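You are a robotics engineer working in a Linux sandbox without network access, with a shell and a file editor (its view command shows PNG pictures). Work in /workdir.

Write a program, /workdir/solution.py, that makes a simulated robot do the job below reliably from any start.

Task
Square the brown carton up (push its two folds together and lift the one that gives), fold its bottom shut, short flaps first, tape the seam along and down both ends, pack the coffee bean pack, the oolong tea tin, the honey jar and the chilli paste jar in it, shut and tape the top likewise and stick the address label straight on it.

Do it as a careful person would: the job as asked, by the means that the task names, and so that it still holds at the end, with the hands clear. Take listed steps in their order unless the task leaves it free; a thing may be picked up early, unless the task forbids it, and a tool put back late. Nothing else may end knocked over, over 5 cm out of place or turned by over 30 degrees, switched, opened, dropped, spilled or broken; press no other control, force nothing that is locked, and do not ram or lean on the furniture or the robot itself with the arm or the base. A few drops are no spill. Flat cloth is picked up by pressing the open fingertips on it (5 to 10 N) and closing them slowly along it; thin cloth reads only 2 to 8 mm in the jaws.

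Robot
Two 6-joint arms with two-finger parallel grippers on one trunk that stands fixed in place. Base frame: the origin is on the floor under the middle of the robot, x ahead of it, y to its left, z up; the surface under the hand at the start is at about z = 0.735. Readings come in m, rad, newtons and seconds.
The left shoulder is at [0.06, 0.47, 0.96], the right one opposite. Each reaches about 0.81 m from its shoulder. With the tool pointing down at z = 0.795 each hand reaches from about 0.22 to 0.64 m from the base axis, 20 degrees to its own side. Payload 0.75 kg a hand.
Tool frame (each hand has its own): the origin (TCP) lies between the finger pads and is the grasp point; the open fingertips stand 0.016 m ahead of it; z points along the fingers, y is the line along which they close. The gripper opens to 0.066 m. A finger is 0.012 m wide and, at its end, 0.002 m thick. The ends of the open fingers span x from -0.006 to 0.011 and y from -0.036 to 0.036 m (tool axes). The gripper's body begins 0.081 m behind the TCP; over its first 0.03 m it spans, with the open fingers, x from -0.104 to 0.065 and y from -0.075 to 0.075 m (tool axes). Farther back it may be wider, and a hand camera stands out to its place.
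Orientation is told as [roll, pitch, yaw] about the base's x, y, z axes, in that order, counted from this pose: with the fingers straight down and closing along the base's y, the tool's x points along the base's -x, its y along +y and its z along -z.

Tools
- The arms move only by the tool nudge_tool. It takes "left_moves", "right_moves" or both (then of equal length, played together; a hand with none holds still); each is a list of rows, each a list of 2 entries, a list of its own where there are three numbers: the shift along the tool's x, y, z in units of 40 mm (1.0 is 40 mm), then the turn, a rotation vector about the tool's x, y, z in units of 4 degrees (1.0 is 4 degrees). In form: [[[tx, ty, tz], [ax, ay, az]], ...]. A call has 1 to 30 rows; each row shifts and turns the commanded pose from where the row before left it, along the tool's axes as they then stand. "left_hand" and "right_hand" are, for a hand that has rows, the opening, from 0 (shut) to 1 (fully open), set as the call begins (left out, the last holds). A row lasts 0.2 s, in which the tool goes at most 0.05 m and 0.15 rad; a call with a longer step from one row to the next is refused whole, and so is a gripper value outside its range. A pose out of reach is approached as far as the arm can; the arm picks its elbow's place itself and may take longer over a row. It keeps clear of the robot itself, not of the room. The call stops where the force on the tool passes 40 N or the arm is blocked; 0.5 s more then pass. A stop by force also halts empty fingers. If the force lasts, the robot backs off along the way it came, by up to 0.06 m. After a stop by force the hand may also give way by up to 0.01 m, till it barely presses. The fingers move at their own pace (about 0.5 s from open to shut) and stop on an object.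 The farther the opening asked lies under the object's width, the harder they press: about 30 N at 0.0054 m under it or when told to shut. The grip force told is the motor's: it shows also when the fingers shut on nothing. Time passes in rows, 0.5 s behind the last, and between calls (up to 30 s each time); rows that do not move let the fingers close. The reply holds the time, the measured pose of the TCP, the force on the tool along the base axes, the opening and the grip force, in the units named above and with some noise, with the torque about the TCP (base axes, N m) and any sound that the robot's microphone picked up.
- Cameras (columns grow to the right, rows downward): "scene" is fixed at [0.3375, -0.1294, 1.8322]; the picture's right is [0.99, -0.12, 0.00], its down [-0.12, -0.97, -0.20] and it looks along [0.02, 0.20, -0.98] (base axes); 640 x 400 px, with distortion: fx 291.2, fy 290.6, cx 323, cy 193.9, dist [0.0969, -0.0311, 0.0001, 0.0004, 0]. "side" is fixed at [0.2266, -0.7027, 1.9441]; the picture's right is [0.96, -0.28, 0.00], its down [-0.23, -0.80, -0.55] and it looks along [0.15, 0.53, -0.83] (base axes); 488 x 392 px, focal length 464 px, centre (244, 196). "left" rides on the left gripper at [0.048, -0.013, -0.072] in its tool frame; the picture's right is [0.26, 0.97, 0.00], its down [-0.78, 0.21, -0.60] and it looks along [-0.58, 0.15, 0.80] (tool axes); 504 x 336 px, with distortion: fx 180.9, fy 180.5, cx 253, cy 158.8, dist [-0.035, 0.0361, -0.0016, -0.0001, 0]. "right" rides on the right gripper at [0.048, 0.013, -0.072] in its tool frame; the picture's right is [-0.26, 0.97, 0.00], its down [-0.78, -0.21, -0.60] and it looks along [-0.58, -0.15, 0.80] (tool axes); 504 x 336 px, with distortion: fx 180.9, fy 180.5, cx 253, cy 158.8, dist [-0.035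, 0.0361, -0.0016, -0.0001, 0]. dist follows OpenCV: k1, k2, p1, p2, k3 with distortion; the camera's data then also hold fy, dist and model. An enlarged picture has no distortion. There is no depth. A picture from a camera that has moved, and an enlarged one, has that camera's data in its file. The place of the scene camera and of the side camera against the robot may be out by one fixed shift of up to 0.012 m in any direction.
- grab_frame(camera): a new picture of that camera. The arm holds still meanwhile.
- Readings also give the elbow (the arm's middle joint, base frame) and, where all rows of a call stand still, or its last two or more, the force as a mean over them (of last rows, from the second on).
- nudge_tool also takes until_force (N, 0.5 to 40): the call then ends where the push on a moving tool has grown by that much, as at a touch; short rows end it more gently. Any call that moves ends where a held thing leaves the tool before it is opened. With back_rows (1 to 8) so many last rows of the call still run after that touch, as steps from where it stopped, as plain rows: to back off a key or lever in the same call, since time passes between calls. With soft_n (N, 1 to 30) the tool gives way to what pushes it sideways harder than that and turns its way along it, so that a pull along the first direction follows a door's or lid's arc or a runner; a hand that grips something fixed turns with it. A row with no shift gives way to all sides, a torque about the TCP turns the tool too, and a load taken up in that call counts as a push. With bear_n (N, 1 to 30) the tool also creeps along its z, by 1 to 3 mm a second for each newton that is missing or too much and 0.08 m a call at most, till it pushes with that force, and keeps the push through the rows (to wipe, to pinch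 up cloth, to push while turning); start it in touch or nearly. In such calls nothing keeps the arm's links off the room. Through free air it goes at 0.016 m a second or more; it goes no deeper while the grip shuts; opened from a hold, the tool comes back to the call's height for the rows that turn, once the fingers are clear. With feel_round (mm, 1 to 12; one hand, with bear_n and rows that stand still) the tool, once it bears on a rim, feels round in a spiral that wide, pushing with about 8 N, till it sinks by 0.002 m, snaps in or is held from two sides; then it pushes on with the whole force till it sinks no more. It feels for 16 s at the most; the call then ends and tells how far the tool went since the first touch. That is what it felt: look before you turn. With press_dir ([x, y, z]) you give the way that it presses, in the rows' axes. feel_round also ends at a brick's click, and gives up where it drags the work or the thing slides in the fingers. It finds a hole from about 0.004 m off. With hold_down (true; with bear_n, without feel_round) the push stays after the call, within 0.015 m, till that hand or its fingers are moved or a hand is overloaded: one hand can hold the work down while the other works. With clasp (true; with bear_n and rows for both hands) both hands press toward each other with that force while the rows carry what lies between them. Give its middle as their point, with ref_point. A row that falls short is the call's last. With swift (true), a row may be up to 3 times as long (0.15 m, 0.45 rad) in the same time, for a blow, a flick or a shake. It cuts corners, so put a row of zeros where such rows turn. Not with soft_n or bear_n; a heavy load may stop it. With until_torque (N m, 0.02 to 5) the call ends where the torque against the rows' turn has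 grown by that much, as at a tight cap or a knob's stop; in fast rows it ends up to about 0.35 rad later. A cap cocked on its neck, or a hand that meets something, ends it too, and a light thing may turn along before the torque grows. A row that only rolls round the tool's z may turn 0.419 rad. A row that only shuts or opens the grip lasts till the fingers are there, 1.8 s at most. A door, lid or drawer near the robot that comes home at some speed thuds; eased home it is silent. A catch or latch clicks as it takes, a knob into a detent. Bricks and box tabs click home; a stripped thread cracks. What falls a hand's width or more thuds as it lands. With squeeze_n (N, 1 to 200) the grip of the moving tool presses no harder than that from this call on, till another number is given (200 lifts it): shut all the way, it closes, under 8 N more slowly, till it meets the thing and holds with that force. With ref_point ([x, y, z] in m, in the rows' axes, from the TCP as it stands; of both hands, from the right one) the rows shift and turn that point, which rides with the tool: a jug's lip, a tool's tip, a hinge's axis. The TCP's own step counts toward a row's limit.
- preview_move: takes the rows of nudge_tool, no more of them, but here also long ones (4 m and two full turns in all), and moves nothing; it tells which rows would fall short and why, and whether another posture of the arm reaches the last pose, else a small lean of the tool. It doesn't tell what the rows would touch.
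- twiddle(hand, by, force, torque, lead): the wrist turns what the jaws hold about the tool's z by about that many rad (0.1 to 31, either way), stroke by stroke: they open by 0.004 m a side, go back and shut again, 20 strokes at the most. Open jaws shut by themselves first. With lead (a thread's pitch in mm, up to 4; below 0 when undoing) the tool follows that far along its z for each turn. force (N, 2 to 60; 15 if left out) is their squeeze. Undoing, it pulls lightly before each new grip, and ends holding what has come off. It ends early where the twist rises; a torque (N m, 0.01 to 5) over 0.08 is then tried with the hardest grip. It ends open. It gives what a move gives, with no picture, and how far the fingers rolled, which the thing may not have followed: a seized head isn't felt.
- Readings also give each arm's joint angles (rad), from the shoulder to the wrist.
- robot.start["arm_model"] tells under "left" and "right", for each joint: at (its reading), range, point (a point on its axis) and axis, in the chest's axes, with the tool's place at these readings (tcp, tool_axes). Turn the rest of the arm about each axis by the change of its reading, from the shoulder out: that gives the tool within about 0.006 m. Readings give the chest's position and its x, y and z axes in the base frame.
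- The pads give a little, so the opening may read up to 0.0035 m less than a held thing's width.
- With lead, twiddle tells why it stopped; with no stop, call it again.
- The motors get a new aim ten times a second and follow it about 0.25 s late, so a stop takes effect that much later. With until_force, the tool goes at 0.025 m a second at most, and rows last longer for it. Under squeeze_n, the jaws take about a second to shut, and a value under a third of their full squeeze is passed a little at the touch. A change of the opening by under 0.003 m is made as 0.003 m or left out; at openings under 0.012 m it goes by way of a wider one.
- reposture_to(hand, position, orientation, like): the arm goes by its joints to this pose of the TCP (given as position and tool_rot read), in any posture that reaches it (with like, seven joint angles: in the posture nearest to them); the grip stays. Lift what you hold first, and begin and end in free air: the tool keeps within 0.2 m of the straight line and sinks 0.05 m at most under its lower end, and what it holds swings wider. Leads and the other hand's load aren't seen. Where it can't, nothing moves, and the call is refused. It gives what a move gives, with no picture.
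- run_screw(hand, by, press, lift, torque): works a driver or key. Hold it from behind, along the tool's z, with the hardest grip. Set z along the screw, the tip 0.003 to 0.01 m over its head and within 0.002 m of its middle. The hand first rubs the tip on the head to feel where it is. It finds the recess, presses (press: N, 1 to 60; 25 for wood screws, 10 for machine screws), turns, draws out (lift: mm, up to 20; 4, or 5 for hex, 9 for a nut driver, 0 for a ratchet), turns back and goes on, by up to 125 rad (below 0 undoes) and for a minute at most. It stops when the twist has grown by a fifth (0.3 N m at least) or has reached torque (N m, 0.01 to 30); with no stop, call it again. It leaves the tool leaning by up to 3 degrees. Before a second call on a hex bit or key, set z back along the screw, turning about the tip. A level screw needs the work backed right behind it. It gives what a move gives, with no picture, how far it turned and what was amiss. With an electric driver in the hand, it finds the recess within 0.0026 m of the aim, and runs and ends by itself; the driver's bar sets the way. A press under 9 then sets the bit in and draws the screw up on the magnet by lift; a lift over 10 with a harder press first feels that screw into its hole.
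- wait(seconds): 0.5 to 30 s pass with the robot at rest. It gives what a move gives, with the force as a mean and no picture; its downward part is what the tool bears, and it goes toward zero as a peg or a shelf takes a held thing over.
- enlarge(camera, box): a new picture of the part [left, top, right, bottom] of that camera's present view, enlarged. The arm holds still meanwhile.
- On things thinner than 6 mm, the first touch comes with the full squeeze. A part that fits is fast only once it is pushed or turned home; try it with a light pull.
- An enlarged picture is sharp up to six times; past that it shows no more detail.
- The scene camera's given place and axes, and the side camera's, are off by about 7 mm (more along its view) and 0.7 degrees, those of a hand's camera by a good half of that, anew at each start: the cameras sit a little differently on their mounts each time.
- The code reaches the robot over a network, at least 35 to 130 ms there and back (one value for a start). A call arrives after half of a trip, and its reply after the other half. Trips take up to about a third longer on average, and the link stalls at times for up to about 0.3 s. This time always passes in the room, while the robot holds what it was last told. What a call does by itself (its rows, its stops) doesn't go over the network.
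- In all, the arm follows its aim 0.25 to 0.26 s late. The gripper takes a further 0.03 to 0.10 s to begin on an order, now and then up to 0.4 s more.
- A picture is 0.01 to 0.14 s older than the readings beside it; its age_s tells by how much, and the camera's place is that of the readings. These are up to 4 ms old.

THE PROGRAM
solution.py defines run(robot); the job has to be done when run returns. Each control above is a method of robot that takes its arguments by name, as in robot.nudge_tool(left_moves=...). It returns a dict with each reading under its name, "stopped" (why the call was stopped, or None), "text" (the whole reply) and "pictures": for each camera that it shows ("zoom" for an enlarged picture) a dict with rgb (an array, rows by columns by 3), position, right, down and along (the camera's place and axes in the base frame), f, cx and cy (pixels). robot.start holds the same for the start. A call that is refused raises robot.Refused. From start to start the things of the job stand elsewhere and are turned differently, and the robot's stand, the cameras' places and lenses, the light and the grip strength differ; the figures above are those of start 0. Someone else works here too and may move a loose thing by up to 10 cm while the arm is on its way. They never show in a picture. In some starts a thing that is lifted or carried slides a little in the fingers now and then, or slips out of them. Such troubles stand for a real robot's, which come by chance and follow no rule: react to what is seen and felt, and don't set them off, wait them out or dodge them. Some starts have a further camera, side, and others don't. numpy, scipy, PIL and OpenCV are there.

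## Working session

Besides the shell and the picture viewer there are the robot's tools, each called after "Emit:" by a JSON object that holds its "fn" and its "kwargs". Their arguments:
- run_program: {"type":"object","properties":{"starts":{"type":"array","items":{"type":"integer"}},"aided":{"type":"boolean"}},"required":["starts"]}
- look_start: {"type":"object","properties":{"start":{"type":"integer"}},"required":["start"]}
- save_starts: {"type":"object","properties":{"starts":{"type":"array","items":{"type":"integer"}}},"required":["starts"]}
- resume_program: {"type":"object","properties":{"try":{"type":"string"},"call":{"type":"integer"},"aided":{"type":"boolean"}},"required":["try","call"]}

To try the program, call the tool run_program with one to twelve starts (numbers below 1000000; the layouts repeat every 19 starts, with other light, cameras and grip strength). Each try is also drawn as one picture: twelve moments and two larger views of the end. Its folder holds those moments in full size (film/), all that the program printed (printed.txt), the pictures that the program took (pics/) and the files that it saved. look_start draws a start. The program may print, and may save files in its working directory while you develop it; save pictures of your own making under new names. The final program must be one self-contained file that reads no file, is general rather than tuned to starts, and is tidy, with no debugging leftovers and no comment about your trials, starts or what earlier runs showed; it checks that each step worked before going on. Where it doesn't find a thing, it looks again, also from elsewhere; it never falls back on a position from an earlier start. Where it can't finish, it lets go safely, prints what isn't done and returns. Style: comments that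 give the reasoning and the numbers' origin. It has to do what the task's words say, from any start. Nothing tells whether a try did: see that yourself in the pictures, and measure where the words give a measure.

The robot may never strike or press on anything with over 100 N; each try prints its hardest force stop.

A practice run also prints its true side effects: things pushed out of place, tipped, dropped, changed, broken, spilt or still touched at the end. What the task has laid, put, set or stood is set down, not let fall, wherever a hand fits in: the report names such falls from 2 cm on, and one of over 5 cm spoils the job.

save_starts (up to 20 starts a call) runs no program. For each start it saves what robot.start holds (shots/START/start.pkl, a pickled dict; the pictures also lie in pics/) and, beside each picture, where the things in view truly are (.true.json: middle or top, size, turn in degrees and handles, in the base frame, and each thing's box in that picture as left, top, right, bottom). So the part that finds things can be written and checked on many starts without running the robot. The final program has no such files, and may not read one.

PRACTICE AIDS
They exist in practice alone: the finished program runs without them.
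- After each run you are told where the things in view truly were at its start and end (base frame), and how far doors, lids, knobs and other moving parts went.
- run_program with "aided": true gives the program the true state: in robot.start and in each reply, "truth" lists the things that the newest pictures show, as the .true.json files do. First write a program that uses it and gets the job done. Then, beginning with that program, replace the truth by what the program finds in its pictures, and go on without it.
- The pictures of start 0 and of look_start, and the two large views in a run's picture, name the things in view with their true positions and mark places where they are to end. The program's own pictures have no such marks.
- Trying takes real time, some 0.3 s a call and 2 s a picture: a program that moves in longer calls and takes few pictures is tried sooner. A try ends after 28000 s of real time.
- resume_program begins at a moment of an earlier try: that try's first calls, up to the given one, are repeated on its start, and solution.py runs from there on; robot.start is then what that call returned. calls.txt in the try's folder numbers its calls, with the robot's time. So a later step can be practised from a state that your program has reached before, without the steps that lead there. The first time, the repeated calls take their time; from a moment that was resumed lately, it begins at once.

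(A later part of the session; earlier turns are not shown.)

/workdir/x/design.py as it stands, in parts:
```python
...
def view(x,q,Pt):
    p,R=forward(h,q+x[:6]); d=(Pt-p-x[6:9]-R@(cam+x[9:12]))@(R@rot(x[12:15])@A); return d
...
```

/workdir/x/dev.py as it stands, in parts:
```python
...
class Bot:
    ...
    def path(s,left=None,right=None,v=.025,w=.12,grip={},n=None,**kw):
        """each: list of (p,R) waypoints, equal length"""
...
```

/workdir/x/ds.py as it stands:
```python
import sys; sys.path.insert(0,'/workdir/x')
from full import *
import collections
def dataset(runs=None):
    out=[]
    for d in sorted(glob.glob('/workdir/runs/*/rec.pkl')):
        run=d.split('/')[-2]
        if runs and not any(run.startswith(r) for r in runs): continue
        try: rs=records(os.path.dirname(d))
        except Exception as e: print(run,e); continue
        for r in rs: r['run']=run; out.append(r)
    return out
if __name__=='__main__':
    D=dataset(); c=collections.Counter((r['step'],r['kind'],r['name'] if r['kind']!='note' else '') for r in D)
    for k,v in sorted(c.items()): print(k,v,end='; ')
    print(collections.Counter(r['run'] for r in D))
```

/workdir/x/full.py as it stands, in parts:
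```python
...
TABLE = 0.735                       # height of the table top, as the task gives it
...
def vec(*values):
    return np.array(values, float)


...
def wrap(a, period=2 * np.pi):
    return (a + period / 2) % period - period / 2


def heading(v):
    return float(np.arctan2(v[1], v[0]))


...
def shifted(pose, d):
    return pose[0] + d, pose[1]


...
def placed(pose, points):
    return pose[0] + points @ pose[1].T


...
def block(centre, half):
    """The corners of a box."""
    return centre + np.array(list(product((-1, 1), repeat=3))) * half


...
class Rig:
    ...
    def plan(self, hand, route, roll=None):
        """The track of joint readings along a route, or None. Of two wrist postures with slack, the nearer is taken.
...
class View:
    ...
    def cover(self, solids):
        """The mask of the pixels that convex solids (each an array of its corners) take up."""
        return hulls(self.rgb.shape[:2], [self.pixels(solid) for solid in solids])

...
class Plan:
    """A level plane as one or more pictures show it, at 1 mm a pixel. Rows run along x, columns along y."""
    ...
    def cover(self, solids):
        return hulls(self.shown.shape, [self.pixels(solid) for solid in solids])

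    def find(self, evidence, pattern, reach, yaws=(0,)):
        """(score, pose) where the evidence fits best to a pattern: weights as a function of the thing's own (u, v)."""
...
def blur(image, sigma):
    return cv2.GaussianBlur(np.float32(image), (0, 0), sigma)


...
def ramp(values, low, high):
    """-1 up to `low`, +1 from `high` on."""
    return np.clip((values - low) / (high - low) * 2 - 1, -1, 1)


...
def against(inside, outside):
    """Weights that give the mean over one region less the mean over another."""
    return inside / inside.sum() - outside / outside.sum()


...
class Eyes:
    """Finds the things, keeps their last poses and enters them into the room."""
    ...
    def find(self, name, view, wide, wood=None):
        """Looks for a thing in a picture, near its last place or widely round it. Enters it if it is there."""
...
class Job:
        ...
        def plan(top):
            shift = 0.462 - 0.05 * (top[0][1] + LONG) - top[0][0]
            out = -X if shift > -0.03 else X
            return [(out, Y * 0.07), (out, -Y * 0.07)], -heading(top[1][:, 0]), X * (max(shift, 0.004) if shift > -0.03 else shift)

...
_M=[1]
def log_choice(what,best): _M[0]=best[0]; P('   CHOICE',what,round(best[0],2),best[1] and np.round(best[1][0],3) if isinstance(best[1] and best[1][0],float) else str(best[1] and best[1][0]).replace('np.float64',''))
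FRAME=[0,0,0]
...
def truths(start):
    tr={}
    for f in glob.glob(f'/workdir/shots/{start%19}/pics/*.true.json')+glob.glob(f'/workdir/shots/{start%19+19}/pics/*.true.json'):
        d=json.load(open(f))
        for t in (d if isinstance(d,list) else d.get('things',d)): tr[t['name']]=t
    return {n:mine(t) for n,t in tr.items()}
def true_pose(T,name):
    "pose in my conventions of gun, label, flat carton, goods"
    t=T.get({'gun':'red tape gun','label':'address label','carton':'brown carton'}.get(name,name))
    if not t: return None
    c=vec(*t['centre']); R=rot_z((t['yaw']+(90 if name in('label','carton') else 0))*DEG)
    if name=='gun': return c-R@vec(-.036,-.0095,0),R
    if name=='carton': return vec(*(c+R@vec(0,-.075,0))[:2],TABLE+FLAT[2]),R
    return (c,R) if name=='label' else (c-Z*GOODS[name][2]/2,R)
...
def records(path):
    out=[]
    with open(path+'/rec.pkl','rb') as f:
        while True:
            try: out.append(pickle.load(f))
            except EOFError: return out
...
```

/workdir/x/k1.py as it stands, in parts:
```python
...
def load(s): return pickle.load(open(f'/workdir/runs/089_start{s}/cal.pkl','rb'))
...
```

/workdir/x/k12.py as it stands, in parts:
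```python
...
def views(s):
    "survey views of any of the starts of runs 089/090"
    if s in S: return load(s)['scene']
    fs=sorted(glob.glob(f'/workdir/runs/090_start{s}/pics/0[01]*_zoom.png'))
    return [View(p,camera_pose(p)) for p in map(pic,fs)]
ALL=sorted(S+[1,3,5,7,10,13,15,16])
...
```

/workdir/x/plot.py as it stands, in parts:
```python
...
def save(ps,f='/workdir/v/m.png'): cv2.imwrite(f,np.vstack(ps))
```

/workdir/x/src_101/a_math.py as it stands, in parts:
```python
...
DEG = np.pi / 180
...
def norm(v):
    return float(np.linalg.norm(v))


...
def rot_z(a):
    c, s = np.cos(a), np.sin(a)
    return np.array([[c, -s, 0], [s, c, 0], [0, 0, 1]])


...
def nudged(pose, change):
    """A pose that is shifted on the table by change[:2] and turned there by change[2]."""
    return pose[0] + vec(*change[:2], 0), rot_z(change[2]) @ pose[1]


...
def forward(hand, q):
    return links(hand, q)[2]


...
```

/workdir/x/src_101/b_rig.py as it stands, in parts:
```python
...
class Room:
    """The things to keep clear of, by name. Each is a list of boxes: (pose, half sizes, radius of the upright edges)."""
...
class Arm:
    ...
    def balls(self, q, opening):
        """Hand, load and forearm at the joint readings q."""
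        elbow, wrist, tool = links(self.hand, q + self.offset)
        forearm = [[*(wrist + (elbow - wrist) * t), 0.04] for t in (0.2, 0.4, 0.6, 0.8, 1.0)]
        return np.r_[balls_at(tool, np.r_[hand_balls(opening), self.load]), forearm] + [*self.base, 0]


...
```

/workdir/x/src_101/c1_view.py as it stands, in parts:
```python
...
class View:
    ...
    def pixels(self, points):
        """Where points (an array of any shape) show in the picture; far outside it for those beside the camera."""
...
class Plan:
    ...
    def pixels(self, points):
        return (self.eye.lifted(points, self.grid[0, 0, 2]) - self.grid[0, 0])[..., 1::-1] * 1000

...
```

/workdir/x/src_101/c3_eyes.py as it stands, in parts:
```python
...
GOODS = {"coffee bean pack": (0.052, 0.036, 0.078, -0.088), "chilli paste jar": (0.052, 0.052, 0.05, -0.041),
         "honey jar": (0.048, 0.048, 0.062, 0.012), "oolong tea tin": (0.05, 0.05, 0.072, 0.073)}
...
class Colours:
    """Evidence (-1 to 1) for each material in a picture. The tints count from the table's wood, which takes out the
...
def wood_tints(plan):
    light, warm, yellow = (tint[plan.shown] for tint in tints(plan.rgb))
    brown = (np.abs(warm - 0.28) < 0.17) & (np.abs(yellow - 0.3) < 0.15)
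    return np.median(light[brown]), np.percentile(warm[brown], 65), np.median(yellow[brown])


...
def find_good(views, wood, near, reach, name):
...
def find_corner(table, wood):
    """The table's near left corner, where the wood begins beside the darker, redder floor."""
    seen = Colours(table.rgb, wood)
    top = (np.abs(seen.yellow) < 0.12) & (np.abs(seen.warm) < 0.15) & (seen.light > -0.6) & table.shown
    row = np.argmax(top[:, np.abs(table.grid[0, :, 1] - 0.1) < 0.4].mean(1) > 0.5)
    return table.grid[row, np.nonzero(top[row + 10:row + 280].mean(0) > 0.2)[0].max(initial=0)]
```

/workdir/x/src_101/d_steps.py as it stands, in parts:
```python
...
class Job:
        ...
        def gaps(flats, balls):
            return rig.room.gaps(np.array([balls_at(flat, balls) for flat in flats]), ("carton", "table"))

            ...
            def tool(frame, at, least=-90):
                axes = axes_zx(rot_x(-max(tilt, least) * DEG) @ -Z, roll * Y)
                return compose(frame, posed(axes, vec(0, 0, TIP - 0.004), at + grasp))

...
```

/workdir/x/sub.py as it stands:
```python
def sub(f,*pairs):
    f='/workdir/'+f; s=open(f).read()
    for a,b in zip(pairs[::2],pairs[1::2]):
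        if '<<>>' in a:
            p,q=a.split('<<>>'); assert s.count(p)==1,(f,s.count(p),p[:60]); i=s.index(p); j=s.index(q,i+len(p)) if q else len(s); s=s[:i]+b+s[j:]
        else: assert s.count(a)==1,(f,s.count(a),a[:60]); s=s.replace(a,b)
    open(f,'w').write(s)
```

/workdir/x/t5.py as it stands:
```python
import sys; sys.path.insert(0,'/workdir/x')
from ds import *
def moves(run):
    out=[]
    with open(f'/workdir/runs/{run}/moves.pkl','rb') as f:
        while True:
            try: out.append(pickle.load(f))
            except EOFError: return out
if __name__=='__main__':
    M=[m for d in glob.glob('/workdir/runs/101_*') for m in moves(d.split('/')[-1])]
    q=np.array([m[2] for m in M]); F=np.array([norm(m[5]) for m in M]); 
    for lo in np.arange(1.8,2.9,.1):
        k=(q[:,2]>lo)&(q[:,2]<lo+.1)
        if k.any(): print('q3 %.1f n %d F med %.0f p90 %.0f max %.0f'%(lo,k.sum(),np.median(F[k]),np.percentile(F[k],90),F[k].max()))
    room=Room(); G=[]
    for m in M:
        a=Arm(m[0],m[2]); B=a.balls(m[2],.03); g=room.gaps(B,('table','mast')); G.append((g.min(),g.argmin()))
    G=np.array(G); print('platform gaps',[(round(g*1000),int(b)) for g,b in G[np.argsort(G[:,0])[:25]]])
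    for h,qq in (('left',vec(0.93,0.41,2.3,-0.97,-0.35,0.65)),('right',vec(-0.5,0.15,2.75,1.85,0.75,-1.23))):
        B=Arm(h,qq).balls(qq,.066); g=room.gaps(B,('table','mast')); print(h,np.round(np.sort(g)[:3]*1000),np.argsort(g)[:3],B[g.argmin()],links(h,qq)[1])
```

View /workdir/v/m.png

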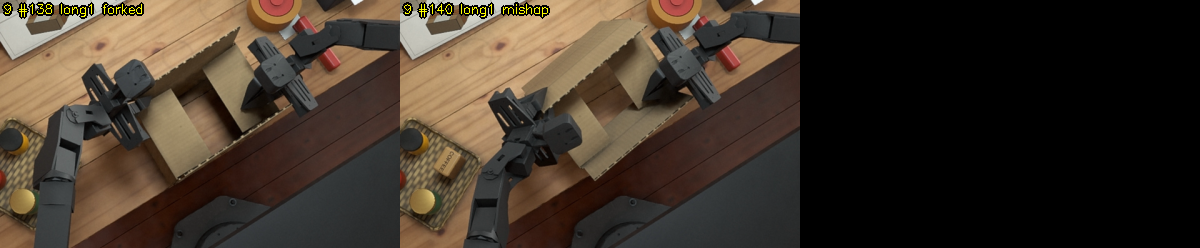

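```bash
cd /workdir && cat > x/t6.py <<'EOF'
import sys; sys.path.insert(0,'/workdir/x')
from t5 import *
for d in sorted(glob.glob('/workdir/runs/%s_*'%sys.argv[1])):
    run=d.split('/')[-1]; rs=records(d); M=moves(run); used=0
    for i,r in enumerate(rs):
        if r['name']=='forked':
            pre=[p for p in rs[:i] if p['kind']=='look' and p['true']][-2:]
            q=r['q']; job=pickle.load(open(d+'/ck_ready.pkl','rb'))[0]
            k=[j for j,m in enumerate(M) if m[0]=='left' and np.abs(m[2]+job.rig.arms['left'].offset-q['left']).max()<1e-6]
            if not k: continue
            k=k[0]; g=M[k][3]; j=min(j for j in range(k-12,k+1) if M[j][0]=='left' and np.allclose(M[j][3],g))
            f=lambda m:f"{np.round((forward(m[0],m[2])[0]-forward(m[0],m[3])[0])*1000).astype(int)} F{np.round(m[5]).astype(int)}"
            nxt=next((p for p in rs[i+1:] if p['kind']=='note'),None)
            print(run[4:],r['step'],'skew',[round(p['true'].skew,1) for p in pre],'%.1f'%r['true'].skew,np.round(r['true'].upper).astype(int),'L',f(M[j]),'R',f(M[j+1]),'|',nxt['name'],nxt['true'] and round(nxt['true'].upper[0]))
EOF
python3 x/t6.py 10[01] | sed 's/np.float64//g; s/  */ /g; s/\[ /[/g'
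```

```text
start0 long1 skew [(-0.4), (0.2)] 2.7 [-1 -1 77 106] L [5 6 9] F[-4 9 9] R [5 -1 13] F[-1 -11 13] | right off 39
start1 long1 skew [(-0.9), (1.2)] 2.2 [0 0 78 103] L [4 6 7] F[-2 6 7] R [3 -1 11] F[0 -7 11] | right off 39
start16 long1 skew [(-0.9), (-0.3)] 1.9 [0 1 79 105] L [4 3 6] F[-4 6 6] R [3 -2 9] F[0 -5 9] | right off 40
start2 long1 skew [(-0.8), (1.0)] 2.7 [0 -1 68 107] L [9 8 9] F[-4 11 10] R [6 -3 14] F[-1 -12 17] | right off 35
start3 long1 skew [(-1.4), (-0.3)] 2.4 [-1 0 74 92] L [2 2 7] F[-3 5 3] R [1 0 6] F[0 -4 8] | right off 34
start3 long2 skew [(-1.0), (-1.0)] -1.0 [-1 -3 76 90] L [2 1 3] F[-5 5 4] R [1 0 1] F[-3 -5 4] | right off 34
start6 long1 skew [(-1.3), (0.0)] 2.5 [0 1 71 90] L [3 1 4] F[0 2 5] R [4 -1 5] F[2 -1 6] | right off 36
start7 long1 skew [(-0.9), (-0.1)] 2.6 [-1 0 72 91] L [2 2 3] F[-3 4 5] R [2 -1 4] F[0 -3 5] | right off 36
start9 long1 skew [(-0.2), (1.2)] 2.6 [-1 -1 73 91] L [6 2 6] F[-5 4 4] R [2 -1 9] F[1 -4 10] | right off 34
start0 long1 skew [(-0.8), (0.2)] 2.6 [-1 -1 73 99] L [8 6 10] F[-2 8 6] R [4 -1 13] F[-3 -12 15] | right off 36
start0 long2 skew [(-1.0), (-1.0)] -1.0 [-1 -3 74 91] L [1 2 5] F[-7 5 4] R [1 1 1] F[-2 -3 5] | right off 36
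start1 long1 skew [(-0.4), (0.0)] 2.6 [0 0 77 97] L [2 2 8] F[-2 5 6] R [4 0 6] F[2 -3 5] | right off 39
start1 long2 skew [(-1.9), (-1.9)] -1.8 [-2 -4 81 90] L [3 2 3] F[-5 5 3] R [-2 0 2] F[-2 -4 4] | right off 35
start16 long1 skew [(1.0), (1.5)] 2.7 [0 -1 74 108] L [6 5 11] F[-6 11 10] R [6 -3 15] F[0 -10 15] | right off 35
start16 long2 skew [(0.5), (0.5)] 0.5 [-1 -2 69 90] L [1 2 4] F[-4 5 4] R [1 -2 2] F[-2 -4 4] | right off 36
start3 long1 skew [(-1.3), (-0.5)] 2.5 [0 1 72 91] L [2 1 6] F[-4 4 4] R [2 0 5] F[1 -2 4] | right off 34
start3 long2 skew [(0.5), (0.5)] 0.5 [-1 -4 75 90] L [1 1 3] F[-5 5 4] R [-1 1 1] F[-3 -4 4] | right off 36
start7 long1 skew [(-1.0), (0.3)] 2.6 [0 0 73 90] L [2 2 3] F[-3 6 6] R [4 -2 7] F[-1 -5 7] | right off 35
start9 long1 skew [(0.1), (1.7)] 2.7 [-1 -1 91 110] L [7 6 10] F[-2 10 8] R [7 -4 14] F[0 -13 16] | mishap 8
start9 long1 skew [(0.1), (1.7)] 2.6 [-1 2 87 102] L [4 3 7] F[-4 8 7] R [5 -2 10] F[0 -6 10] | right off 35
```

```bash
cd /workdir && grep -n "JOINT_LOW" -B2 -A2 src/a_math.py | head -12; python3 - <<'EOF'
import sys; sys.path.insert(0,'/workdir/x')
from t5 import *
np.set_printoptions(precision=2)
for run in ('101_start3','101_start1'):
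    M=moves(run); job=pickle.load(open(f'runs/{run}/ck_back.pkl','rb'))[0]; a=job.rig.arms['right']; print(run,'offset',a.offset/DEG)
    for m in [m for m in M[-90:] if m[0]=='right' and m[2][2]>2.6][:9]:
        t=a.tool(m[3])[0]; B=a.balls(m[2],.025); room=job.rig.room; g={n:room.gaps(B,[k for k in room.things if k!=n]) for n in room.things}
        print(np.round(t,3),np.round((a.tool(m[2])[0]-t)*1000),'q',m[2],'dq',np.round((m[2]-m[3])/DEG,1),'F',np.round(m[5]),' '.join(f'{n[:6]} {v.min()*1000:.0f} b{v.argmin()}' for n,v in g.items() if v.min()<.03))
M=[(d[-8:],m) for d in glob.glob('/workdir/runs/101_*') for m in moves(d.split('/')[-1]) if m[2][2]>2.7]
print([(d,np.round(m[2][1:3],2).tolist(),round(norm(m[5]))) for d,m in M if m[2][2]>2.77 or norm(m[5])>12])
EOF
python3 x/pics.py 3 420 "101_start3:step=='label' and (kind=='hand' or kind=='held')"
```

```text
155-UPPER_ARM, UPPER_ARM_CRANK = np.hypot(0.3, 0.06), np.arctan2(0.06, 0.3)
156-FOREARM, WRIST_TO_TCP = 0.3, 0.2
157:JOINT_LOW = vec(-3.054, -1.815, 0.035, -3.054, -1.832, -3.054)
158-JOINT_HIGH = vec(3.054, 1.221, 3.106, 3.054, 2.199, 3.054)
159-FLANGE = np.array([[0, 0, 1.0], [0, 1, 0], [-1, 0, 0]])
--
197-def slack(q):
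198-    """How far (rad) a posture is from the joints' ends, the stretched elbow and the straight (singular) wrist."""
199:    return float(min((q - JOINT_LOW).min(), (JOINT_HIGH - q).min(), q[2] - 0.36, abs(q[4]) - 0.1))
101_start3 offset [ 0.21  0.17  0.04 -1.74  0.23 -1.53]
[ 0.42 -0.32  0.92] [-1.  1. -6.] q [ 0.15  0.09  2.62 -0.61 -0.88  1.4 ] dq [ 0.1  0.7 -0.1 -0.5  0.5 -0.1] F [ 1. -0. -1.] 
[ 0.31 -0.48  0.91] [ 3. -2.  2.] q [-0.64 -0.31  2.71  1.23  0.86 -0.56] dq [-0.2  0.2 -0.6 -0.1  0.1 -0.6] F [ 0. -2.  1.] 
[ 0.31 -0.48  0.83] [ 5. -2.  2.] q [-0.63  0.1   2.78  1.69  0.78 -1.21] dq [ 0.5 -0.4 -0.7  0.1 -0.3  0.1] F [ 0. -1.  1.] label 12 b5
[ 0.31 -0.48  0.83] [0. 3. 1.] q [-0.63  0.1   2.79  1.69  0.78 -1.21] dq [ 0.6 -0.1  0.   0.   0.1 -0.1] F [1. 0. 2.] label 17 b0
[ 0.31 -0.48  0.83] [-1.  0. -1.] q [-0.64  0.1   2.79  1.69  0.78 -1.21] dq [-0.  -0.   0.1 -0.1 -0.1  0.1] F [ 0. -0.  2.] label 16 b0
[ 0.34 -0.47  0.82] [-2. -3.  1.] q [-0.5   0.15  2.75  1.86  0.75 -1.24] dq [-1.  -0.6  0.3 -0.6 -0.1  0.2] F [-23.  -9.  22.] label 0 b6
[ 0.34 -0.47  0.86] [-0.  0.  0.] q [-0.5  -0.04  2.74  1.65  0.72 -0.96] dq [-0.  -0.1  0.  -0.1  0.1 -0.1] F [-0. -0. -4.] label 25 b5
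[ 0.32 -0.48  0.91] [-3.  1. -2.] q [-0.57 -0.36  2.76  1.3   0.76 -0.48] dq [-0.3  0.3  0.1 -0.8  0.6  0.3] F [ 1. -1.  1.] 
[ 0.32 -0.48  0.83] [ 0.  2. -1.] q [-0.56  0.09  2.83  1.91  0.75 -1.27] dq [ 0.3  0.4  0.1  0.6  0.3 -0.6] F [0. 1. 3.] label 13 b5
101_start1 offset [ 0.34 -0.28  0.27 -0.18  0.29  0.82]
[ 0.41 -0.32  0.92] [-1.  2. -5.] q [ 0.38  0.16  2.7  -0.03 -1.09  1.03] dq [ 0.2  0.4 -0.2 -0.2  0.9 -0.5] F [ 1.  1. -2.] 
[ 0.41 -0.29  0.88] [ 0.  0. -3.] q [ 0.51  0.36  2.65  0.12 -1.22  1.  ] dq [ 0.   0.2 -0.2 -0.   0.9 -0.6] F [-1. -1. -1.] 
[ 0.41 -0.29  0.88] [-1. -0. -1.] q [ 0.5   0.36  2.65  0.11 -1.23  1.02] dq [-0.3 -0.2  0.1 -0.6  0.4  0.3] F [ 2.  2. -8.] 
[ 0.41 -0.27  0.88] [ 3. -9. -3.] q [ 0.59  0.38  2.61  0.24 -1.22  0.97] dq [-0.9  0.8  0.2  0.7 -1.  -1. ] F [ -2. -10.  -1.] 
[ 0.41 -0.27  0.92] [ 2. -6. -6.] q [ 0.6   0.2   2.62  0.26 -1.05  0.92] dq [-0.6  1.   0.1  0.8 -0.5 -1.6] F [ 3. -4. -9.] 
[ 0.41 -0.29  0.92] [-0.  2. -2.] q [ 0.53  0.19  2.65  0.16 -1.07  0.98] dq [ 0.6  0.3 -0.2  0.9  0.1 -0.4] F [ 2.  2. -6.] 
[ 0.31 -0.48  0.91] [ 2. -1.  5.] q [-0.63 -0.35  2.72  1.19  0.85 -0.56] dq [ 0.1 -1.1 -0.4 -0.4  0.2  0.5] F [ 3. -2. -1.] 
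[ 0.31 -0.48  0.83] [ 3. -4.  4.] q [-0.64  0.08  2.78  1.66  0.78 -1.23] dq [-0.5 -0.9 -0.5 -0.8  0.2  0.5] F [ 2. -0.  2.] label 14 b5
[ 0.31 -0.48  0.83] [ 2. -1.  1.] q [-0.63  0.09  2.79  1.68  0.78 -1.24] dq [ 0.1 -0.  -0.1  0.3  0.1 -0.1] F [ 1. -1.  2.] label 15 b5
[('1_start1', [-0.01, 2.79], 2), ('1_start1', [0.08, 2.78], 2), ('1_start1', [0.09, 2.79], 3), ('1_start1', [0.1, 2.79], 2), ('1_start1', [0.14, 2.76], 24), ('1_start0', [-0.27, 2.79], 4), ('1_start0', [0.22, 2.82], 3), ('1_start3', [0.1, 2.78], 2), ('1_start3', [0.1, 2.79], 2), ('1_start3', [0.1, 2.79], 2), ('1_start3', [0.15, 2.75], 33), ('1_start3', [0.09, 2.83], 3), ('1_start3', [0.07, 2.82], 3), ('1_start3', [0.08, 2.84], 2), ('1_start3', [0.15, 2.78], 4)]
```

View /workdir/v/m.png

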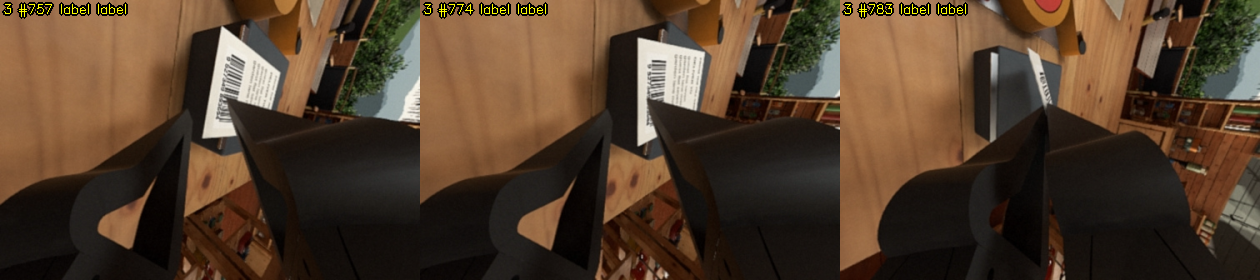

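```bash
cd /workdir && python3 - <<'EOF'
import sys; sys.path.insert(0,'/workdir/x')
from t5 import *
np.set_printoptions(precision=3)
room=Room()
for d in glob.glob('/workdir/runs/101_*'):
    for i,m in enumerate(moves(d.split('/')[-1])):
        g=room.gaps(Arm(m[0],m[2]).balls(m[2],.03),('table','mast'))
        if g.min()<.0115: print(d[-7:],i,m[0],round(g.min()*1000),g.argmin(),forward(m[0],m[2])[0],'cmd',m[1][0],np.round(m[5]))
EOF
grep -a STOCK runs/101_start7/log.txt; grep -ah "STOCK coffee" runs/101_*/log.txt | cut -c1-70; sed -n '/^class Plan/,/^class Edges/p' src/c1_view.py; cat x/k12.py; python3 x/pics.py 3 400 "101_start7:name=='coffee bean pack' and n<392 and kind!='note'"
```

```text
start16 324 left 10 17 [0.313 0.109 0.86 ] cmd [0.315 0.103 0.864] [-2.  3.  1.]
start16 329 left 10 17 [0.314 0.108 0.861] cmd [0.317 0.106 0.878] [ 1. -4. -3.]
start16 331 left 11 19 [0.368 0.107 0.835] cmd [0.371 0.102 0.84 ] [-1.  3.  2.]
_start1 90 left 8 14 [0.294 0.121 0.868] cmd [0.298 0.115 0.869] [-0.  3.  1.]
_start1 93 left 11 14 [0.297 0.123 0.865] cmd [0.3   0.123 0.869] [ 0. -2.  0.]
_start7 310 right 8 19 [ 0.373 -0.086  0.848] cmd [ 0.375 -0.082  0.851] [-2. -2.  2.]
_start7 312 right 10 19 [ 0.374 -0.086  0.849] cmd [ 0.377 -0.081  0.871] [ 0. -1. -2.]
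_start7 314 right 11 19 [ 0.375 -0.087  0.85 ] cmd [ 0.377 -0.081  0.871] [ 0.  1. -1.]
_start9 290 right -10 7 [ 0.198 -0.016  0.852] cmd [ 0.215 -0.01   0.883] [-2. -3.  2.]
_start9 304 right -27 6 [ 0.17  -0.041  0.853] cmd [ 0.187 -0.036  0.885] [-1. -3.  1.]
_start9 319 right -28 6 [ 0.169 -0.043  0.852] cmd [ 0.186 -0.036  0.885] [-1. -3.  0.]
_start9 331 right -35 6 [ 0.162 -0.044  0.852] cmd [ 0.179 -0.039  0.885] [-1. -3.  1.]
   STOCK carton 0.98 [0.3702 0.0563 0.74  ] -0.1
   STOCK gun 0.84 [ 0.465  -0.1785  0.764 ] 4.9
   STOCK label 0.93 [ 0.4075 -0.3526  0.81  ] 0.7
   STOCK coffee bean pack 0.87 [0.205 0.568 0.74 ] 90.0
   STOCK chilli paste jar 0.7 [0.414 0.409 0.74 ] 0.0
   STOCK honey jar 0.88 [0.333 0.45  0.74 ] 0.0
   STOCK oolong tea tin 0.69 [0.455 0.489 0.74 ] 0.0
   STOCK coffee bean pack 0.8 [0.373 0.395 0.74 ] 105.0
   STOCK coffee bean pack 0.85 [0.322 0.371 0.74 ] 69.0
   STOCK coffee bean pack 0.86 [0.433 0.413 0.74 ] 15.0
   STOCK coffee bean pack 0.78 [0.429 0.266 0.74 ] 171.0
   STOCK coffee bean pack 0.84 [0.518 0.229 0.74 ] 6.0
   STOCK coffee bean pack 0.91 [0.491 0.444 0.74 ] 21.0
   STOCK coffee bean pack 0.87 [0.205 0.568 0.74 ] 90.0
   STOCK coffee bean pack 0.85 [0.7   0.221 0.74 ] 90.0
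class Plan:
    """A level plane as one or more pictures show it, at 1 mm a pixel. Rows run along x, columns along y."""

    def __init__(self, views, centre, half):
        x, y = (np.arange(-round(h * 1000), round(h * 1000) + 1) / 1000 for h in half)
        self.grid = centre + np.stack(np.broadcast_arrays(x[:, None], y[None, :], 0.0), axis=-1)
        self.rgb, self.shown = np.zeros(self.grid.shape, np.uint8), np.zeros(self.grid.shape[:2], bool)
        for view in views:
            at = view.pixels(self.grid).astype(np.float32)
            has = view.shows(at)
            self.rgb[has] = cv2.remap(view.rgb, at[..., 0], at[..., 1], cv2.INTER_LINEAR)[has]
            self.shown |= has & (cv2.remap(view.hidden, at[..., 0], at[..., 1], cv2.INTER_NEAREST) == 0)
        self.eye = views[0]

    def pixels(self, points):
        return (self.eye.lifted(points, self.grid[0, 0, 2]) - self.grid[0, 0])[..., 1::-1] * 1000

    def places(self, pixels):
        return self.grid[0, 0] + np.c_[pixels[:, 1], pixels[:, 0], 0 * pixels[:, 0]] / 1000

    def cover(self, solids):
        return hulls(self.shown.shape, [self.pixels(solid) for solid in solids])

    def find(self, evidence, pattern, reach, yaws=(0,)):
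        """(score, pose) where the evidence fits best to a pattern: weights as a function of the thing's own (u, v)."""
        x, y = np.mgrid[-reach:reach + 1, -reach:reach + 1] / 1000
        best = -np.inf, None
        for yaw in np.array(yaws) * DEG:
            kernel = pattern(x * np.cos(yaw) + y * np.sin(yaw), y * np.cos(yaw) - x * np.sin(yaw)).astype(np.float32)
            score = cv2.filter2D(np.float32(evidence * self.shown), -1, kernel, borderType=cv2.BORDER_CONSTANT)
            if score.max() > best[0]:
                best = float(score.max()), (self.grid[np.unravel_index(score.argmax(), score.shape)], rot_z(yaw))
        return best


def camera_pose(picture):
    axes = np.c_[picture["right"], picture["down"], picture["along"]]
    return vec(*picture["position"]), Rotation.from_matrix(axes).as_matrix()


def hulls(shape, outlines):
    mask = np.zeros(shape, np.uint8)
    for outline in outlines:
        cv2.fillConvexPoly(mask, cv2.convexHull(np.int32(np.round(outline * 16))), 1, shift=4)
    return mask


def blur(image, sigma):
    return cv2.GaussianBlur(np.float32(image), (0, 0), sigma)


def grown(mask, by):
    """A mask grown by that many pixels, or shrunk if the number is negative."""
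    change = cv2.dilate if by > 0 else cv2.erode
    return change(np.uint8(mask), np.ones((2 * abs(by) + 1,) * 2, np.uint8)) > 0


def ramp(values, low, high):
    """-1 up to `low`, +1 from `high` on."""
    return np.clip((values - low) / (high - low) * 2 - 1, -1, 1)


def tints(rgb, sigma=0.8):
    """Light, warmth (red over green) and yellowness (green over blue), as logs: shade changes only the first."""
    log = np.log(blur(rgb, sigma) + 8)
    return log[..., 1], log[..., 0] - log[..., 1], log[..., 1] - log[..., 2]


def against(inside, outside):
    """Weights that give the mean over one region less the mean over another."""
    return inside / inside.sum() - outside / outside.sum()


def disc_pattern(radius, rim=0.008):
    return lambda u, v: against(np.hypot(u, v) < radius, np.abs(np.hypot(u, v) - radius - rim / 2) < rim / 2)


def box_pattern(half_u, half_v, rim=0.012):
    def pattern(u, v):
        out = np.maximum(np.abs(u) - half_u, np.abs(v) - half_v)
        return against(out < 0, np.abs(out - rim / 2) < rim / 2)
    return pattern


def sampled(image, pixels):
    at = np.float32(pixels).reshape(1, -1, 2)
    return cv2.remap(image, at[..., 0], at[..., 1], cv2.INTER_LINEAR, borderMode=cv2.BORDER_REPLICATE)[0]


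def search(scores, spread, rounds=7, count=200):
    """The numbers, round zero within about `spread`, that score highest, and their score (cross-entropy method).

    `scores` takes an array with one set of numbers in each row."""
    draws = np.random.default_rng(0)
    mean, root = np.zeros(len(spread)), np.diag(spread)
    for _ in range(rounds):
        tried = mean + draws.standard_normal((count, len(spread))) @ root.T
        moved = tried[np.argsort(-scores(tried))[:max(count // 8, 8)]] - mean
        root = np.linalg.cholesky(0.7 * moved.T @ moved / len(moved) + 0.15 * root @ root.T)
        mean = mean + moved.mean(0)
    return mean, float(scores(mean[None])[0])


def polished(pose, score, spread):
    """(score, pose): the best pose on the table within about `spread` (m, m, rad) of the given one."""
    change, best = search(lambda changes: np.array([score(nudged(pose, c)) for c in changes]), spread, 10, 50)
    return best, nudged(pose, change)


def total(evidence, mask):
    return cv2.mean(evidence, mask)[0] * cv2.countNonZero(mask)


class Edges:
from k1 import *
import glob
def pic(f):
    d=json.load(open(f[:-4]+'.json')); d['rgb']=cv2.imread(f)[:,:,::-1].copy(); return d
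def views(s):
    "survey views of any of the starts of runs 089/090"
    if s in S: return load(s)['scene']
    fs=sorted(glob.glob(f'/workdir/runs/090_start{s}/pics/0[01]*_zoom.png'))
    return [View(p,camera_pose(p)) for p in map(pic,fs)]
ALL=sorted(S+[1,3,5,7,10,13,15,16])
if __name__=='__main__':
  ims=[]
  for s in ALL:
    V=views(s); table=Plan(V,vec(.52,.12,TABLE),(.36,.8)); wood=wood_tints(Plan(V,vec(.48,.1,TABLE),(.17,.5))); edge=find_edge(table,wood)
    seen=Colours(table.rgb,wood); rows=(table.grid[:,0,0]>edge+.01)&(table.grid[:,0,0]<edge+.2)
    top=((np.abs(seen.yellow)<.12)&(np.abs(seen.warm)<.15)&(seen.light>-.6)&table.shown)[rows].mean(0)
    i=np.nonzero(top>.3)[0].max(); left=table.grid[0,i,1]; j=np.nonzero(top>.3)[0].min()
    lab=find_label(V,wood,vec(.47,-.25),(.26,.32))[1][0]
    print(s,'edge %.3f left %.3f right %.3f'%(edge,left,table.grid[0,j,1]),'label',lab[:2],'cam-corner',np.round(V[0].pose[0]-vec(edge,left,0),2))
    p=Plan(V,vec(edge+.25,left+.05,TABLE),(.3,.25)); im=p.rgb[::-1,::-1,::-1].copy()
    for k in range(0,601,100): cv2.line(im,(0,k+50),(500,k+50),(0,255,0),1); cv2.line(im,(k,0),(k,600),(0,255,0),1)
    c=p.pixels(V[0].pose[0]*vec(1,1,0)+Z*TABLE); cv2.imwrite(f'/tmp/p{s}.png',im)
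```

View /workdir/v/m.png

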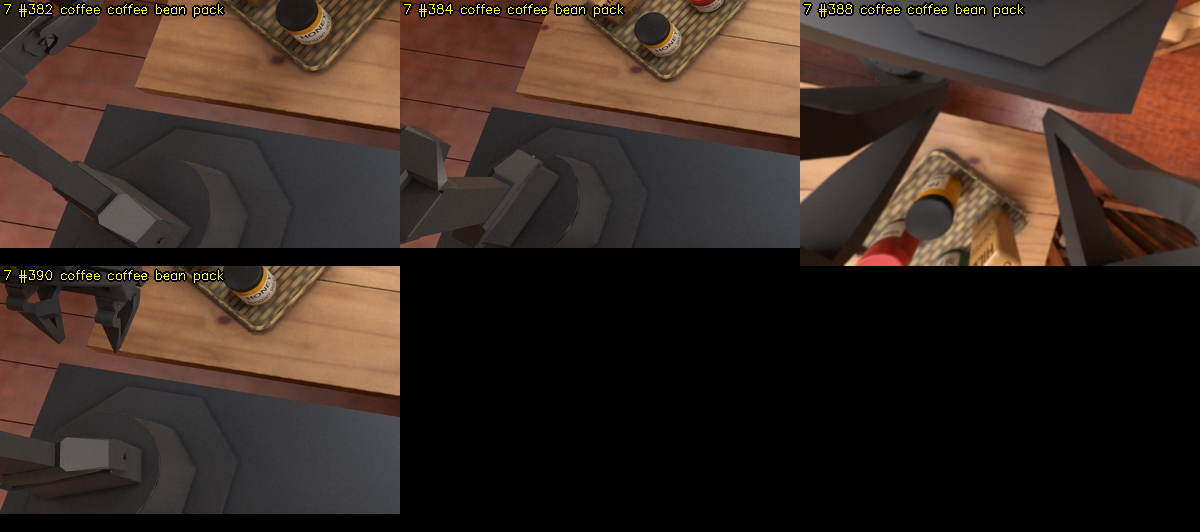

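```bash
cd /workdir && cat x/k1.py | head -14; cat x/k13.py | head -12; sed -n '/^class Edges/,$p' src/c1_view.py; sed -n '/def survey/,/^    def [a-z]/p' src/c2_cameras.py | head -20
```

```text
from full import *
S=[0,2,4,6,8,9,11,12,14,17,18,28]
def load(s): return pickle.load(open(f'/workdir/runs/089_start{s}/cal.pkl','rb'))
if __name__=='__main__':
  G=flat_grid(vec(.52,.12,TABLE),(.36,.8))
  out=[]
  for s in S:
    d=load(s); o=np.zeros(G.shape,np.uint8); t=time.time()
    for v in d['scene']:
        im,ok=v.top_view(G); o[ok]=im[ok]
    print(s,len(d['scene']),d['cams'].given.pose[0],d['cams'].given.focal,time.time()-t,d['scene'][0].rgb.shape)
    cv2.imwrite(f'/workdir/v/o{s}.png',o[::-1,::-1,::-1])
from k12 import *
ims=[]
for s in ALL:
    V=views(s); wood=wood_tints(Plan(V,vec(.48,.1,TABLE),(.17,.5))); t=truths(s)['oolong tea tin']['centre']
    plan=Plan(V,vec(t[0],t[1],TRAY_FLOOR+.072),(.07,.07)); seen=Colours(plan.rgb,wood)
    ring=circle(0,1,72); step=outline_step(plan,ring*.025,ring); rough=blur(np.abs(seen.light-blur(seen.light,2)),1); inside=np.r_[ring*.019,ring[::2]*.0125]
    p0=(plan.grid[70,70],np.eye(3))
    pose=max((nudged(p0,(x/1000,y/1000,0)) for x,y in product(range(-24,25,2),repeat=2)),key=lambda p:step(p)-3*sampled(rough,plan.pixels(placed(p,inside))).mean())
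    a=plan.pixels(placed(pose,inside)); b=plan.pixels(placed(pose,ring*.031))
    print(s,'step %.2f'%step(pose),' '.join('%s %.2f/%.2f'%(n,np.median(sampled(v,a)),np.median(sampled(v,b))) for n,v in (('light',seen.light),('warm',seen.warm),('yel',seen.yellow),('rough10',rough*10))))
    ims.append(cv2.resize(plan.rgb[::-1,::-1,::-1],None,fx=1.2,fy=1.2))
cv2.imwrite('/workdir/v/m.png',np.vstack([np.hstack(ims[i:i+7]+[ims[0]*0]*(7-len(ims[i:i+7]))) for i in (0,7,14)]))
class Edges:
    """How clearly a picture shows an edge at each pixel, for each of eight directions; 0 on average and where hidden."""

    WAYS = 8

    def __init__(self, view):
        self.view = view
        light, warm, yellow = tints(view.rgb)
        image = blur(np.dstack([light, 4 * warm, 1.5 * yellow]), 1)
        slopes = [cv2.Sobel(image, -1, *order) / 8 for order in ((1, 0), (0, 1))]
        self.open = np.float32(1 - view.hidden)
        self.open[[0, -1]] = self.open[:, [0, -1]] = 0
        edges = []
        y, x = np.mgrid[-7:8, -7:8]
        for angle in np.arange(self.WAYS) * np.pi / self.WAYS:
            # The slope across a line adds up along it, while grain and print cancel.
            c, s = np.cos(angle), np.sin(angle)
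            line = np.exp(-(x * c + y * s) ** 2 / 32 - (y * c - x * s) ** 2 / 0.5)
            across = cv2.filter2D(np.float32(c * slopes[1] - s * slopes[0]), -1, line / line.sum())
            strength = np.sqrt((across * across).sum(-1))
            edges.append(strength / (strength + 0.03))
        self.fine = np.array([(edge - blur(edge, 8)) * self.open for edge in edges])
        wide = [blur(cv2.dilate(edge, np.ones((3, 3))), 1.5) for edge in edges]
        self.coarse = np.array([(edge - blur(edge, 8)) * self.open for edge in wide])

    def courses(self, pixels):
        """For points along lines (the last axis but one): the lines' directions there, and the lengths between them."""
        sides = np.gradient(pixels, axis=-2)
        ways = np.round(np.arctan2(sides[..., 1], sides[..., 0]) / np.pi * self.WAYS).astype(int) % self.WAYS
        return ways, np.minimum(np.linalg.norm(sides, axis=-1), 50)

    @staticmethod
    def read(layers, pixels, ways):
        column, row = (np.clip(np.int32(pixels[..., i] + 0.5), 0, layers.shape[2 - i] - 1) for i in (0, 1))
        return layers[ways, row, column]

    def along(self, layers, lines):
        """The mean evidence along the parts in sight of lines in the room: an array (..., line, point, 3)."""
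        pixels = self.view.pixels(lines)
        ways, lengths = self.courses(pixels)
        in_sight = (self.read(self.open[None], pixels, 0) * lengths).sum((-1, -2))
        return (self.read(layers, pixels, ways) * lengths).sum((-1, -2)) / (in_sight + 20)

    def best(self, lines_of, tried, spread):
        """(evidence, numbers): the numbers, near one of those tried, for which lines_of(numbers) fit best."""
        found = []
        for index in np.argsort(-self.along(self.coarse, np.array([lines_of(numbers) for numbers in tried])))[:3]:
            numbers = tried[index]
            for layers, steps in ((self.coarse, spread), (self.fine, spread / 2)):
                lines = lines_of(numbers)
                slopes = np.array([lines_of(numbers + step) - lines for step in np.diag(steps)])
                change, value = search(lambda c: self.along(layers, lines + np.tensordot(c, slopes, 1)) - 0.0003 * (c * c).sum(1),
                                       np.ones(len(steps)))
                numbers = numbers + change * steps
            found.append((value, numbers))
        return max(found, key=lambda pair: pair[0])
    def survey(self):
        """Enlarged pictures that cover the table, at about 1 mm a pixel."""
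        views = [self.zoom(vec(x, y, TABLE), 0.19) for x in (0.36, 0.63) for y in (-0.42, -0.15, 0.12, 0.39, 0.66)]
        return [view for view in views if view]

    @staticmethod
    def matches(view, spots, descriptors, reach):
```

```bash
cd /workdir && cat > x/g1.py <<'EOF'
import sys; sys.path.insert(0,'/workdir/x')
from k12 import *
import full
def stock(s):
    V=views(s)
    for v in V:
        if not hasattr(v,'hidden'): v.hidden=np.zeros(v.rgb.shape[:2],np.uint8)
    wood=wood_tints(Plan(V,vec(.48,.1,TABLE),(.17,.5))); return V,wood,find_corner(Plan(V,vec(.52,.12,TABLE),(.36,.8)),wood)
if __name__=='__main__':
  names=[n for n in GOODS if any(n.startswith(a) for a in sys.argv[1:])]; ims=[]
  for s in ALL:
    V,wood,corner=stock(s); T=truths(s); out=f'{s:2d}'
    for name in names:
        t=true_pose(T,name); near=vec(corner[0]+.2,min(.45,corner[1]-.2))
        sc,p=Eyes.FINDERS[name](V,wood,t[0],(.05,.05)); e=norm((p[0]-t[0])[:2])
        for v in V: v.hidden=v.cover([placed(p,block(Z*GOODS[name][2],vec(.03,.03,0)))])
        fs,fp=Eyes.FINDERS[name](V,wood,near,(.25,.32))
        for v in V: v.hidden*=0
        out+=f' | {name[:3]} {sc:.2f} e{e*1000:.0f} false {fs:.2f} {np.round(fp[0][:2]-(corner[0],0),2)}'
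        if name[:3]=='cof': out+=' %.0f'%(wrap(heading(p[1][:,0])-heading(t[1][:,0]),np.pi)/DEG); ims.append(cv2.resize(Plan(V,p[0]+Z*.078,(.04,.04)).rgb[::-1,::-1,::-1],None,fx=1.5,fy=1.5))
    print(out)
  if ims: cv2.imwrite('/workdir/v/m.png',np.vstack([np.hstack(ims[i:i+10]) for i in (0,10)]))
EOF
python3 - <<'EOF'
import sys; sys.path.insert(0,'/workdir/x')
from sub import sub
sub('/workdir/src/c3_eyes.py','        plain = np.minimum(<<>>    return score / 2, shifted(pose, -Z * height)','''        paper = Colours(cv2.morphologyEx(plan.rgb, cv2.MORPH_CLOSE, np.ones((5, 5), np.uint8)), wood)
        kraft = np.minimum(ramp(-np.abs(paper.warm) - 0.4 * np.abs(paper.yellow - 0.1), -0.25, -0.1),
                           ramp(-blur(np.abs(paper.light - blur(paper.light, 2)), 1), -0.12, -0.04))

        def word(u, v):
            line = (np.abs(u) < 0.0215) & (np.abs(v) < 0.0045)
            return against(line, (np.abs(u) < 0.023) & (np.abs(np.abs(v) - 0.0105) < 0.005))

        score, pose = plan.find(np.clip(ink / 0.2, 0, 1) * 3.5 * ramp(blur(kraft, 5), -0.3, 0.6).clip(0) + (kraft < 0) * 0.0, word, 32, range(0, 180, 3))
''')
EOF
./build.py - && cd x && python3 g1.py cof chi hon ool
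```

```text
 0 | cof 0.78 e8 false 0.78 [0.44 0.11] 3 | chi 0.71 e7 false 0.33 [0.16 0.48] | hon 0.88 e7 false 0.20 [0.19 0.41] | ool 0.65 e8 false 0.20 [0.08 0.48]
 1 | cof 0.84 e9 false 0.96 [0.43 0.14] -1 | chi 0.94 e9 false 0.24 [-0.02  0.31] | hon 0.90 e9 false 0.57 [-0.02  0.26] | ool 0.69 e10 false 0.20 [0.14 0.46]
 2 | cof 0.80 e25 false 0.75 [0.44 0.29] 0 | chi 0.56 e25 false 0.29 [0.09 0.39] | hon 0.88 e26 false 0.20 [0.18 0.38] | ool 0.73 e24 false 0.26 [0.17 0.3 ]
 3 | cof 0.87 e10 false 0.66 [0.43 0.11] -2 | chi 0.73 e11 false 0.23 [0.19 0.3 ] | hon 0.91 e11 false 0.20 [0.28 0.31] | ool 0.74 e10 false 0.31 [0.3  0.22]
 4 | cof 0.84 e24 false 0.59 [-0.01  0.19] 1 | chi 0.80 e21 false 0.20 [0.17 0.27] | hon 0.93 e21 false 0.20 [0.11 0.33] | ool 0.75 e22 false 0.36 [0.16 0.38]
 5 | cof 0.87 e15 false 0.64 [0.05 0.4 ] 0 | chi 0.77 e17 false 0.21 [0.27 0.36] | hon 0.91 e15 false 0.20 [0.18 0.36] | ool 0.77 e16 false 0.26 [0.18 0.45]
 6 | cof 0.92 e9 false 0.79 [0.39 0.26] -1 | chi 0.70 e7 false 0.28 [0.09 0.51] | hon 0.93 e9 false 0.20 [0.17 0.54] | ool 0.73 e8 false 0.28 [0.21 0.45]
 7 | cof 0.83 e17 false 0.68 [0.38 0.67] -2 | chi 0.72 e17 false 0.24 [0.2  0.73] | hon 0.87 e16 false 0.24 [-0.06  0.61] | ool 0.68 e16 false 0.30 [0.12 0.49]
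 8 | cof 0.87 e8 false 0.76 [0.44 0.29] -2 | chi 0.74 e7 false 0.28 [0.21 0.73] | hon 0.93 e8 false 0.42 [0.17 0.76] | ool 0.69 e7 false 0.20 [0.16 0.37]
 9 | cof 0.83 e19 false 0.69 [0.39 0.13] 0 | chi 0.72 e17 false 0.25 [0.24 0.61] | hon 0.91 e18 false 0.20 [0.25 0.33] | ool 0.78 e17 false 0.21 [0.12 0.36]
10 | cof 0.79 e17 false 0.82 [0.32 0.74] 0 | chi 0.73 e17 false 0.24 [0.09 0.53] | hon 0.91 e19 false 0.21 [0.15 0.6 ] | ool 0.75 e17 false 0.23 [0.21 0.54]
11 | cof 0.87 e20 false 0.64 [0.42 0.06] 0 | chi 0.78 e22 false 0.31 [0.26 0.62] | hon 0.87 e22 false 0.20 [0.29 0.31] | ool 0.71 e19 false 0.20 [0.18 0.38]
12 | cof 0.92 e27 false 0.83 [0.44 0.22] 0 | chi 0.77 e27 false 0.21 [0.18 0.48] | hon 0.85 e25 false 0.42 [0.25 0.69] | ool 0.65 e28 false 0.33 [0.2  0.59]
13 | cof 0.83 e28 false 0.77 [0.42 0.19] -1 | chi 0.71 e26 false 0.29 [-0.02  0.19] | hon 0.88 e25 false 0.25 [-0.05  0.15] | ool 0.74 e27 false 0.20 [0.2  0.62]
14 | cof 0.82 e26 false 0.74 [0.39 0.11] 0 | chi 0.72 e26 false 0.32 [0.25 0.69] | hon 0.80 e29 false 0.20 [0.34 0.42] | ool 0.77 e26 false 0.27 [0.24 0.39]
15 | cof 0.92 e19 false 0.69 [0.39 0.17] 0 | chi 0.86 e19 false 0.27 [0.21 0.71] | hon 0.89 e17 false 0.20 [0.15 0.45] | ool 0.72 e19 false 0.41 [0.22 0.47]
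16 | cof 0.86 e19 false 0.79 [0.4  0.15] -1 | chi 0.82 e20 false 0.22 [0.28 0.36] | hon 0.90 e19 false 0.20 [0.19 0.34] | ool 0.73 e20 false 0.24 [0.16 0.41]
17 | cof 0.91 e13 false 0.91 [0.4  0.17] 1 | chi 0.76 e13 false 0.23 [0.16 0.43] | hon 0.90 e13 false 0.39 [-0.01  0.13] | ool 0.71 e13 false 0.20 [0.07 0.42]
18 | cof 0.80 e31 false 0.67 [0.4  0.19] -2 | chi 0.59 e33 false 0.29 [0.1  0.51] | hon 0.75 e32 false 0.20 [0.18 0.54] | ool 0.60 e32 false 0.24 [0.21 0.46]
28 | cof 0.84 e10 false 0.93 [0.4  0.11] 0 | chi 0.71 e10 false 0.29 [0.2 0.4] | hon 0.91 e10 false 0.22 [-0.01  0.02] | ool 0.64 e11 false 0.20 [0.12 0.36]Traceback (most recent call last):
  File "<stdin>", line 3, in <module>
  File "/workdir/x/sub.py", line 2, in sub
    f='/workdir/'+f; s=open(f).read()
                       ~~~~^^^
FileNotFoundError: [Errno 2] No such file or directory: '/workdir//workdir/src/c3_eyes.py'
```

View /workdir/v/m.png

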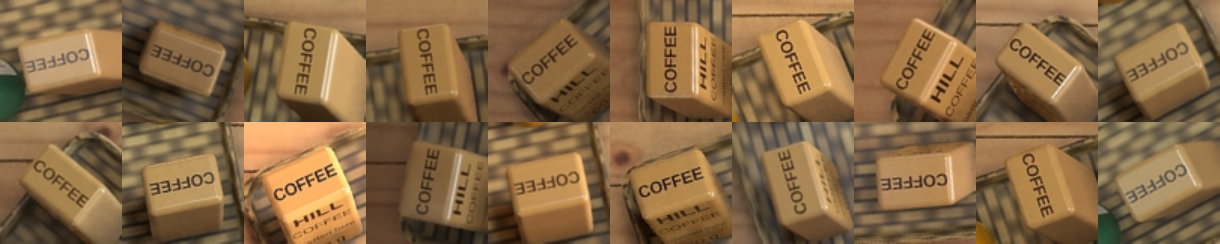

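```bash
cd /workdir && cat > x/g2.py <<'EOF'
from g1 import *
acc=[]
for s in ALL:
    V,wood,corner=stock(s); t=true_pose(truths(s),'coffee bean pack'); _,p=find_good(V,wood,t[0],(.05,.05),'coffee bean pack')
    u,v=np.mgrid[-120:121,-80:81]/4000
    def im(p):
        G=placed(p,np.stack([u,v,0*u+.078],-1)); view=min(V,key=lambda w:norm(w.pixels(p[0])-np.array(w.rgb.shape[1::-1])/2)); at=view.pixels(G).astype(np.float32)
        l=np.log(cv2.remap(view.rgb,at[...,0],at[...,1],cv2.INTER_LINEAR)[...,1]+8.); return np.float32(np.clip(np.median(l[40:200,40:120])-l,0,1))
    if not acc: best=im(p)
    else:
        ref=np.mean(acc,0)[20:-20,45:-45]
        best=max((im(nudged((p[0],p[1]@rot_z(f)),(x/2000,y/2000,a*DEG))) for f in(0,np.pi) for x in range(-3,4) for y in range(-3,4) for a in(-2,0,2)),key=lambda i:np.corrcoef(i[20:-20,45:-45].ravel(),ref.ravel())[0,1])
    acc.append(best)
m=np.mean(acc,0); m=np.rot90(m,-1) ; im=cv2.resize(np.uint8(255-np.clip(m*400,0,255)),None,fx=4,fy=4); im=cv2.cvtColor(im,cv2.COLOR_GRAY2BGR)
for k in range(-25,26,5): cv2.line(im,(482+k*16,0),(482+k*16,644),(0,0,255),1); cv2.line(im,(0,322+k*16),(964,322+k*16),(0,0,255),1)
cv2.imwrite('/workdir/v/m.png',im[160:484]); np.save('/tmp/word.npy',m)
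EOF
cd x && python3 g2.py
```

```text
(no output)
```

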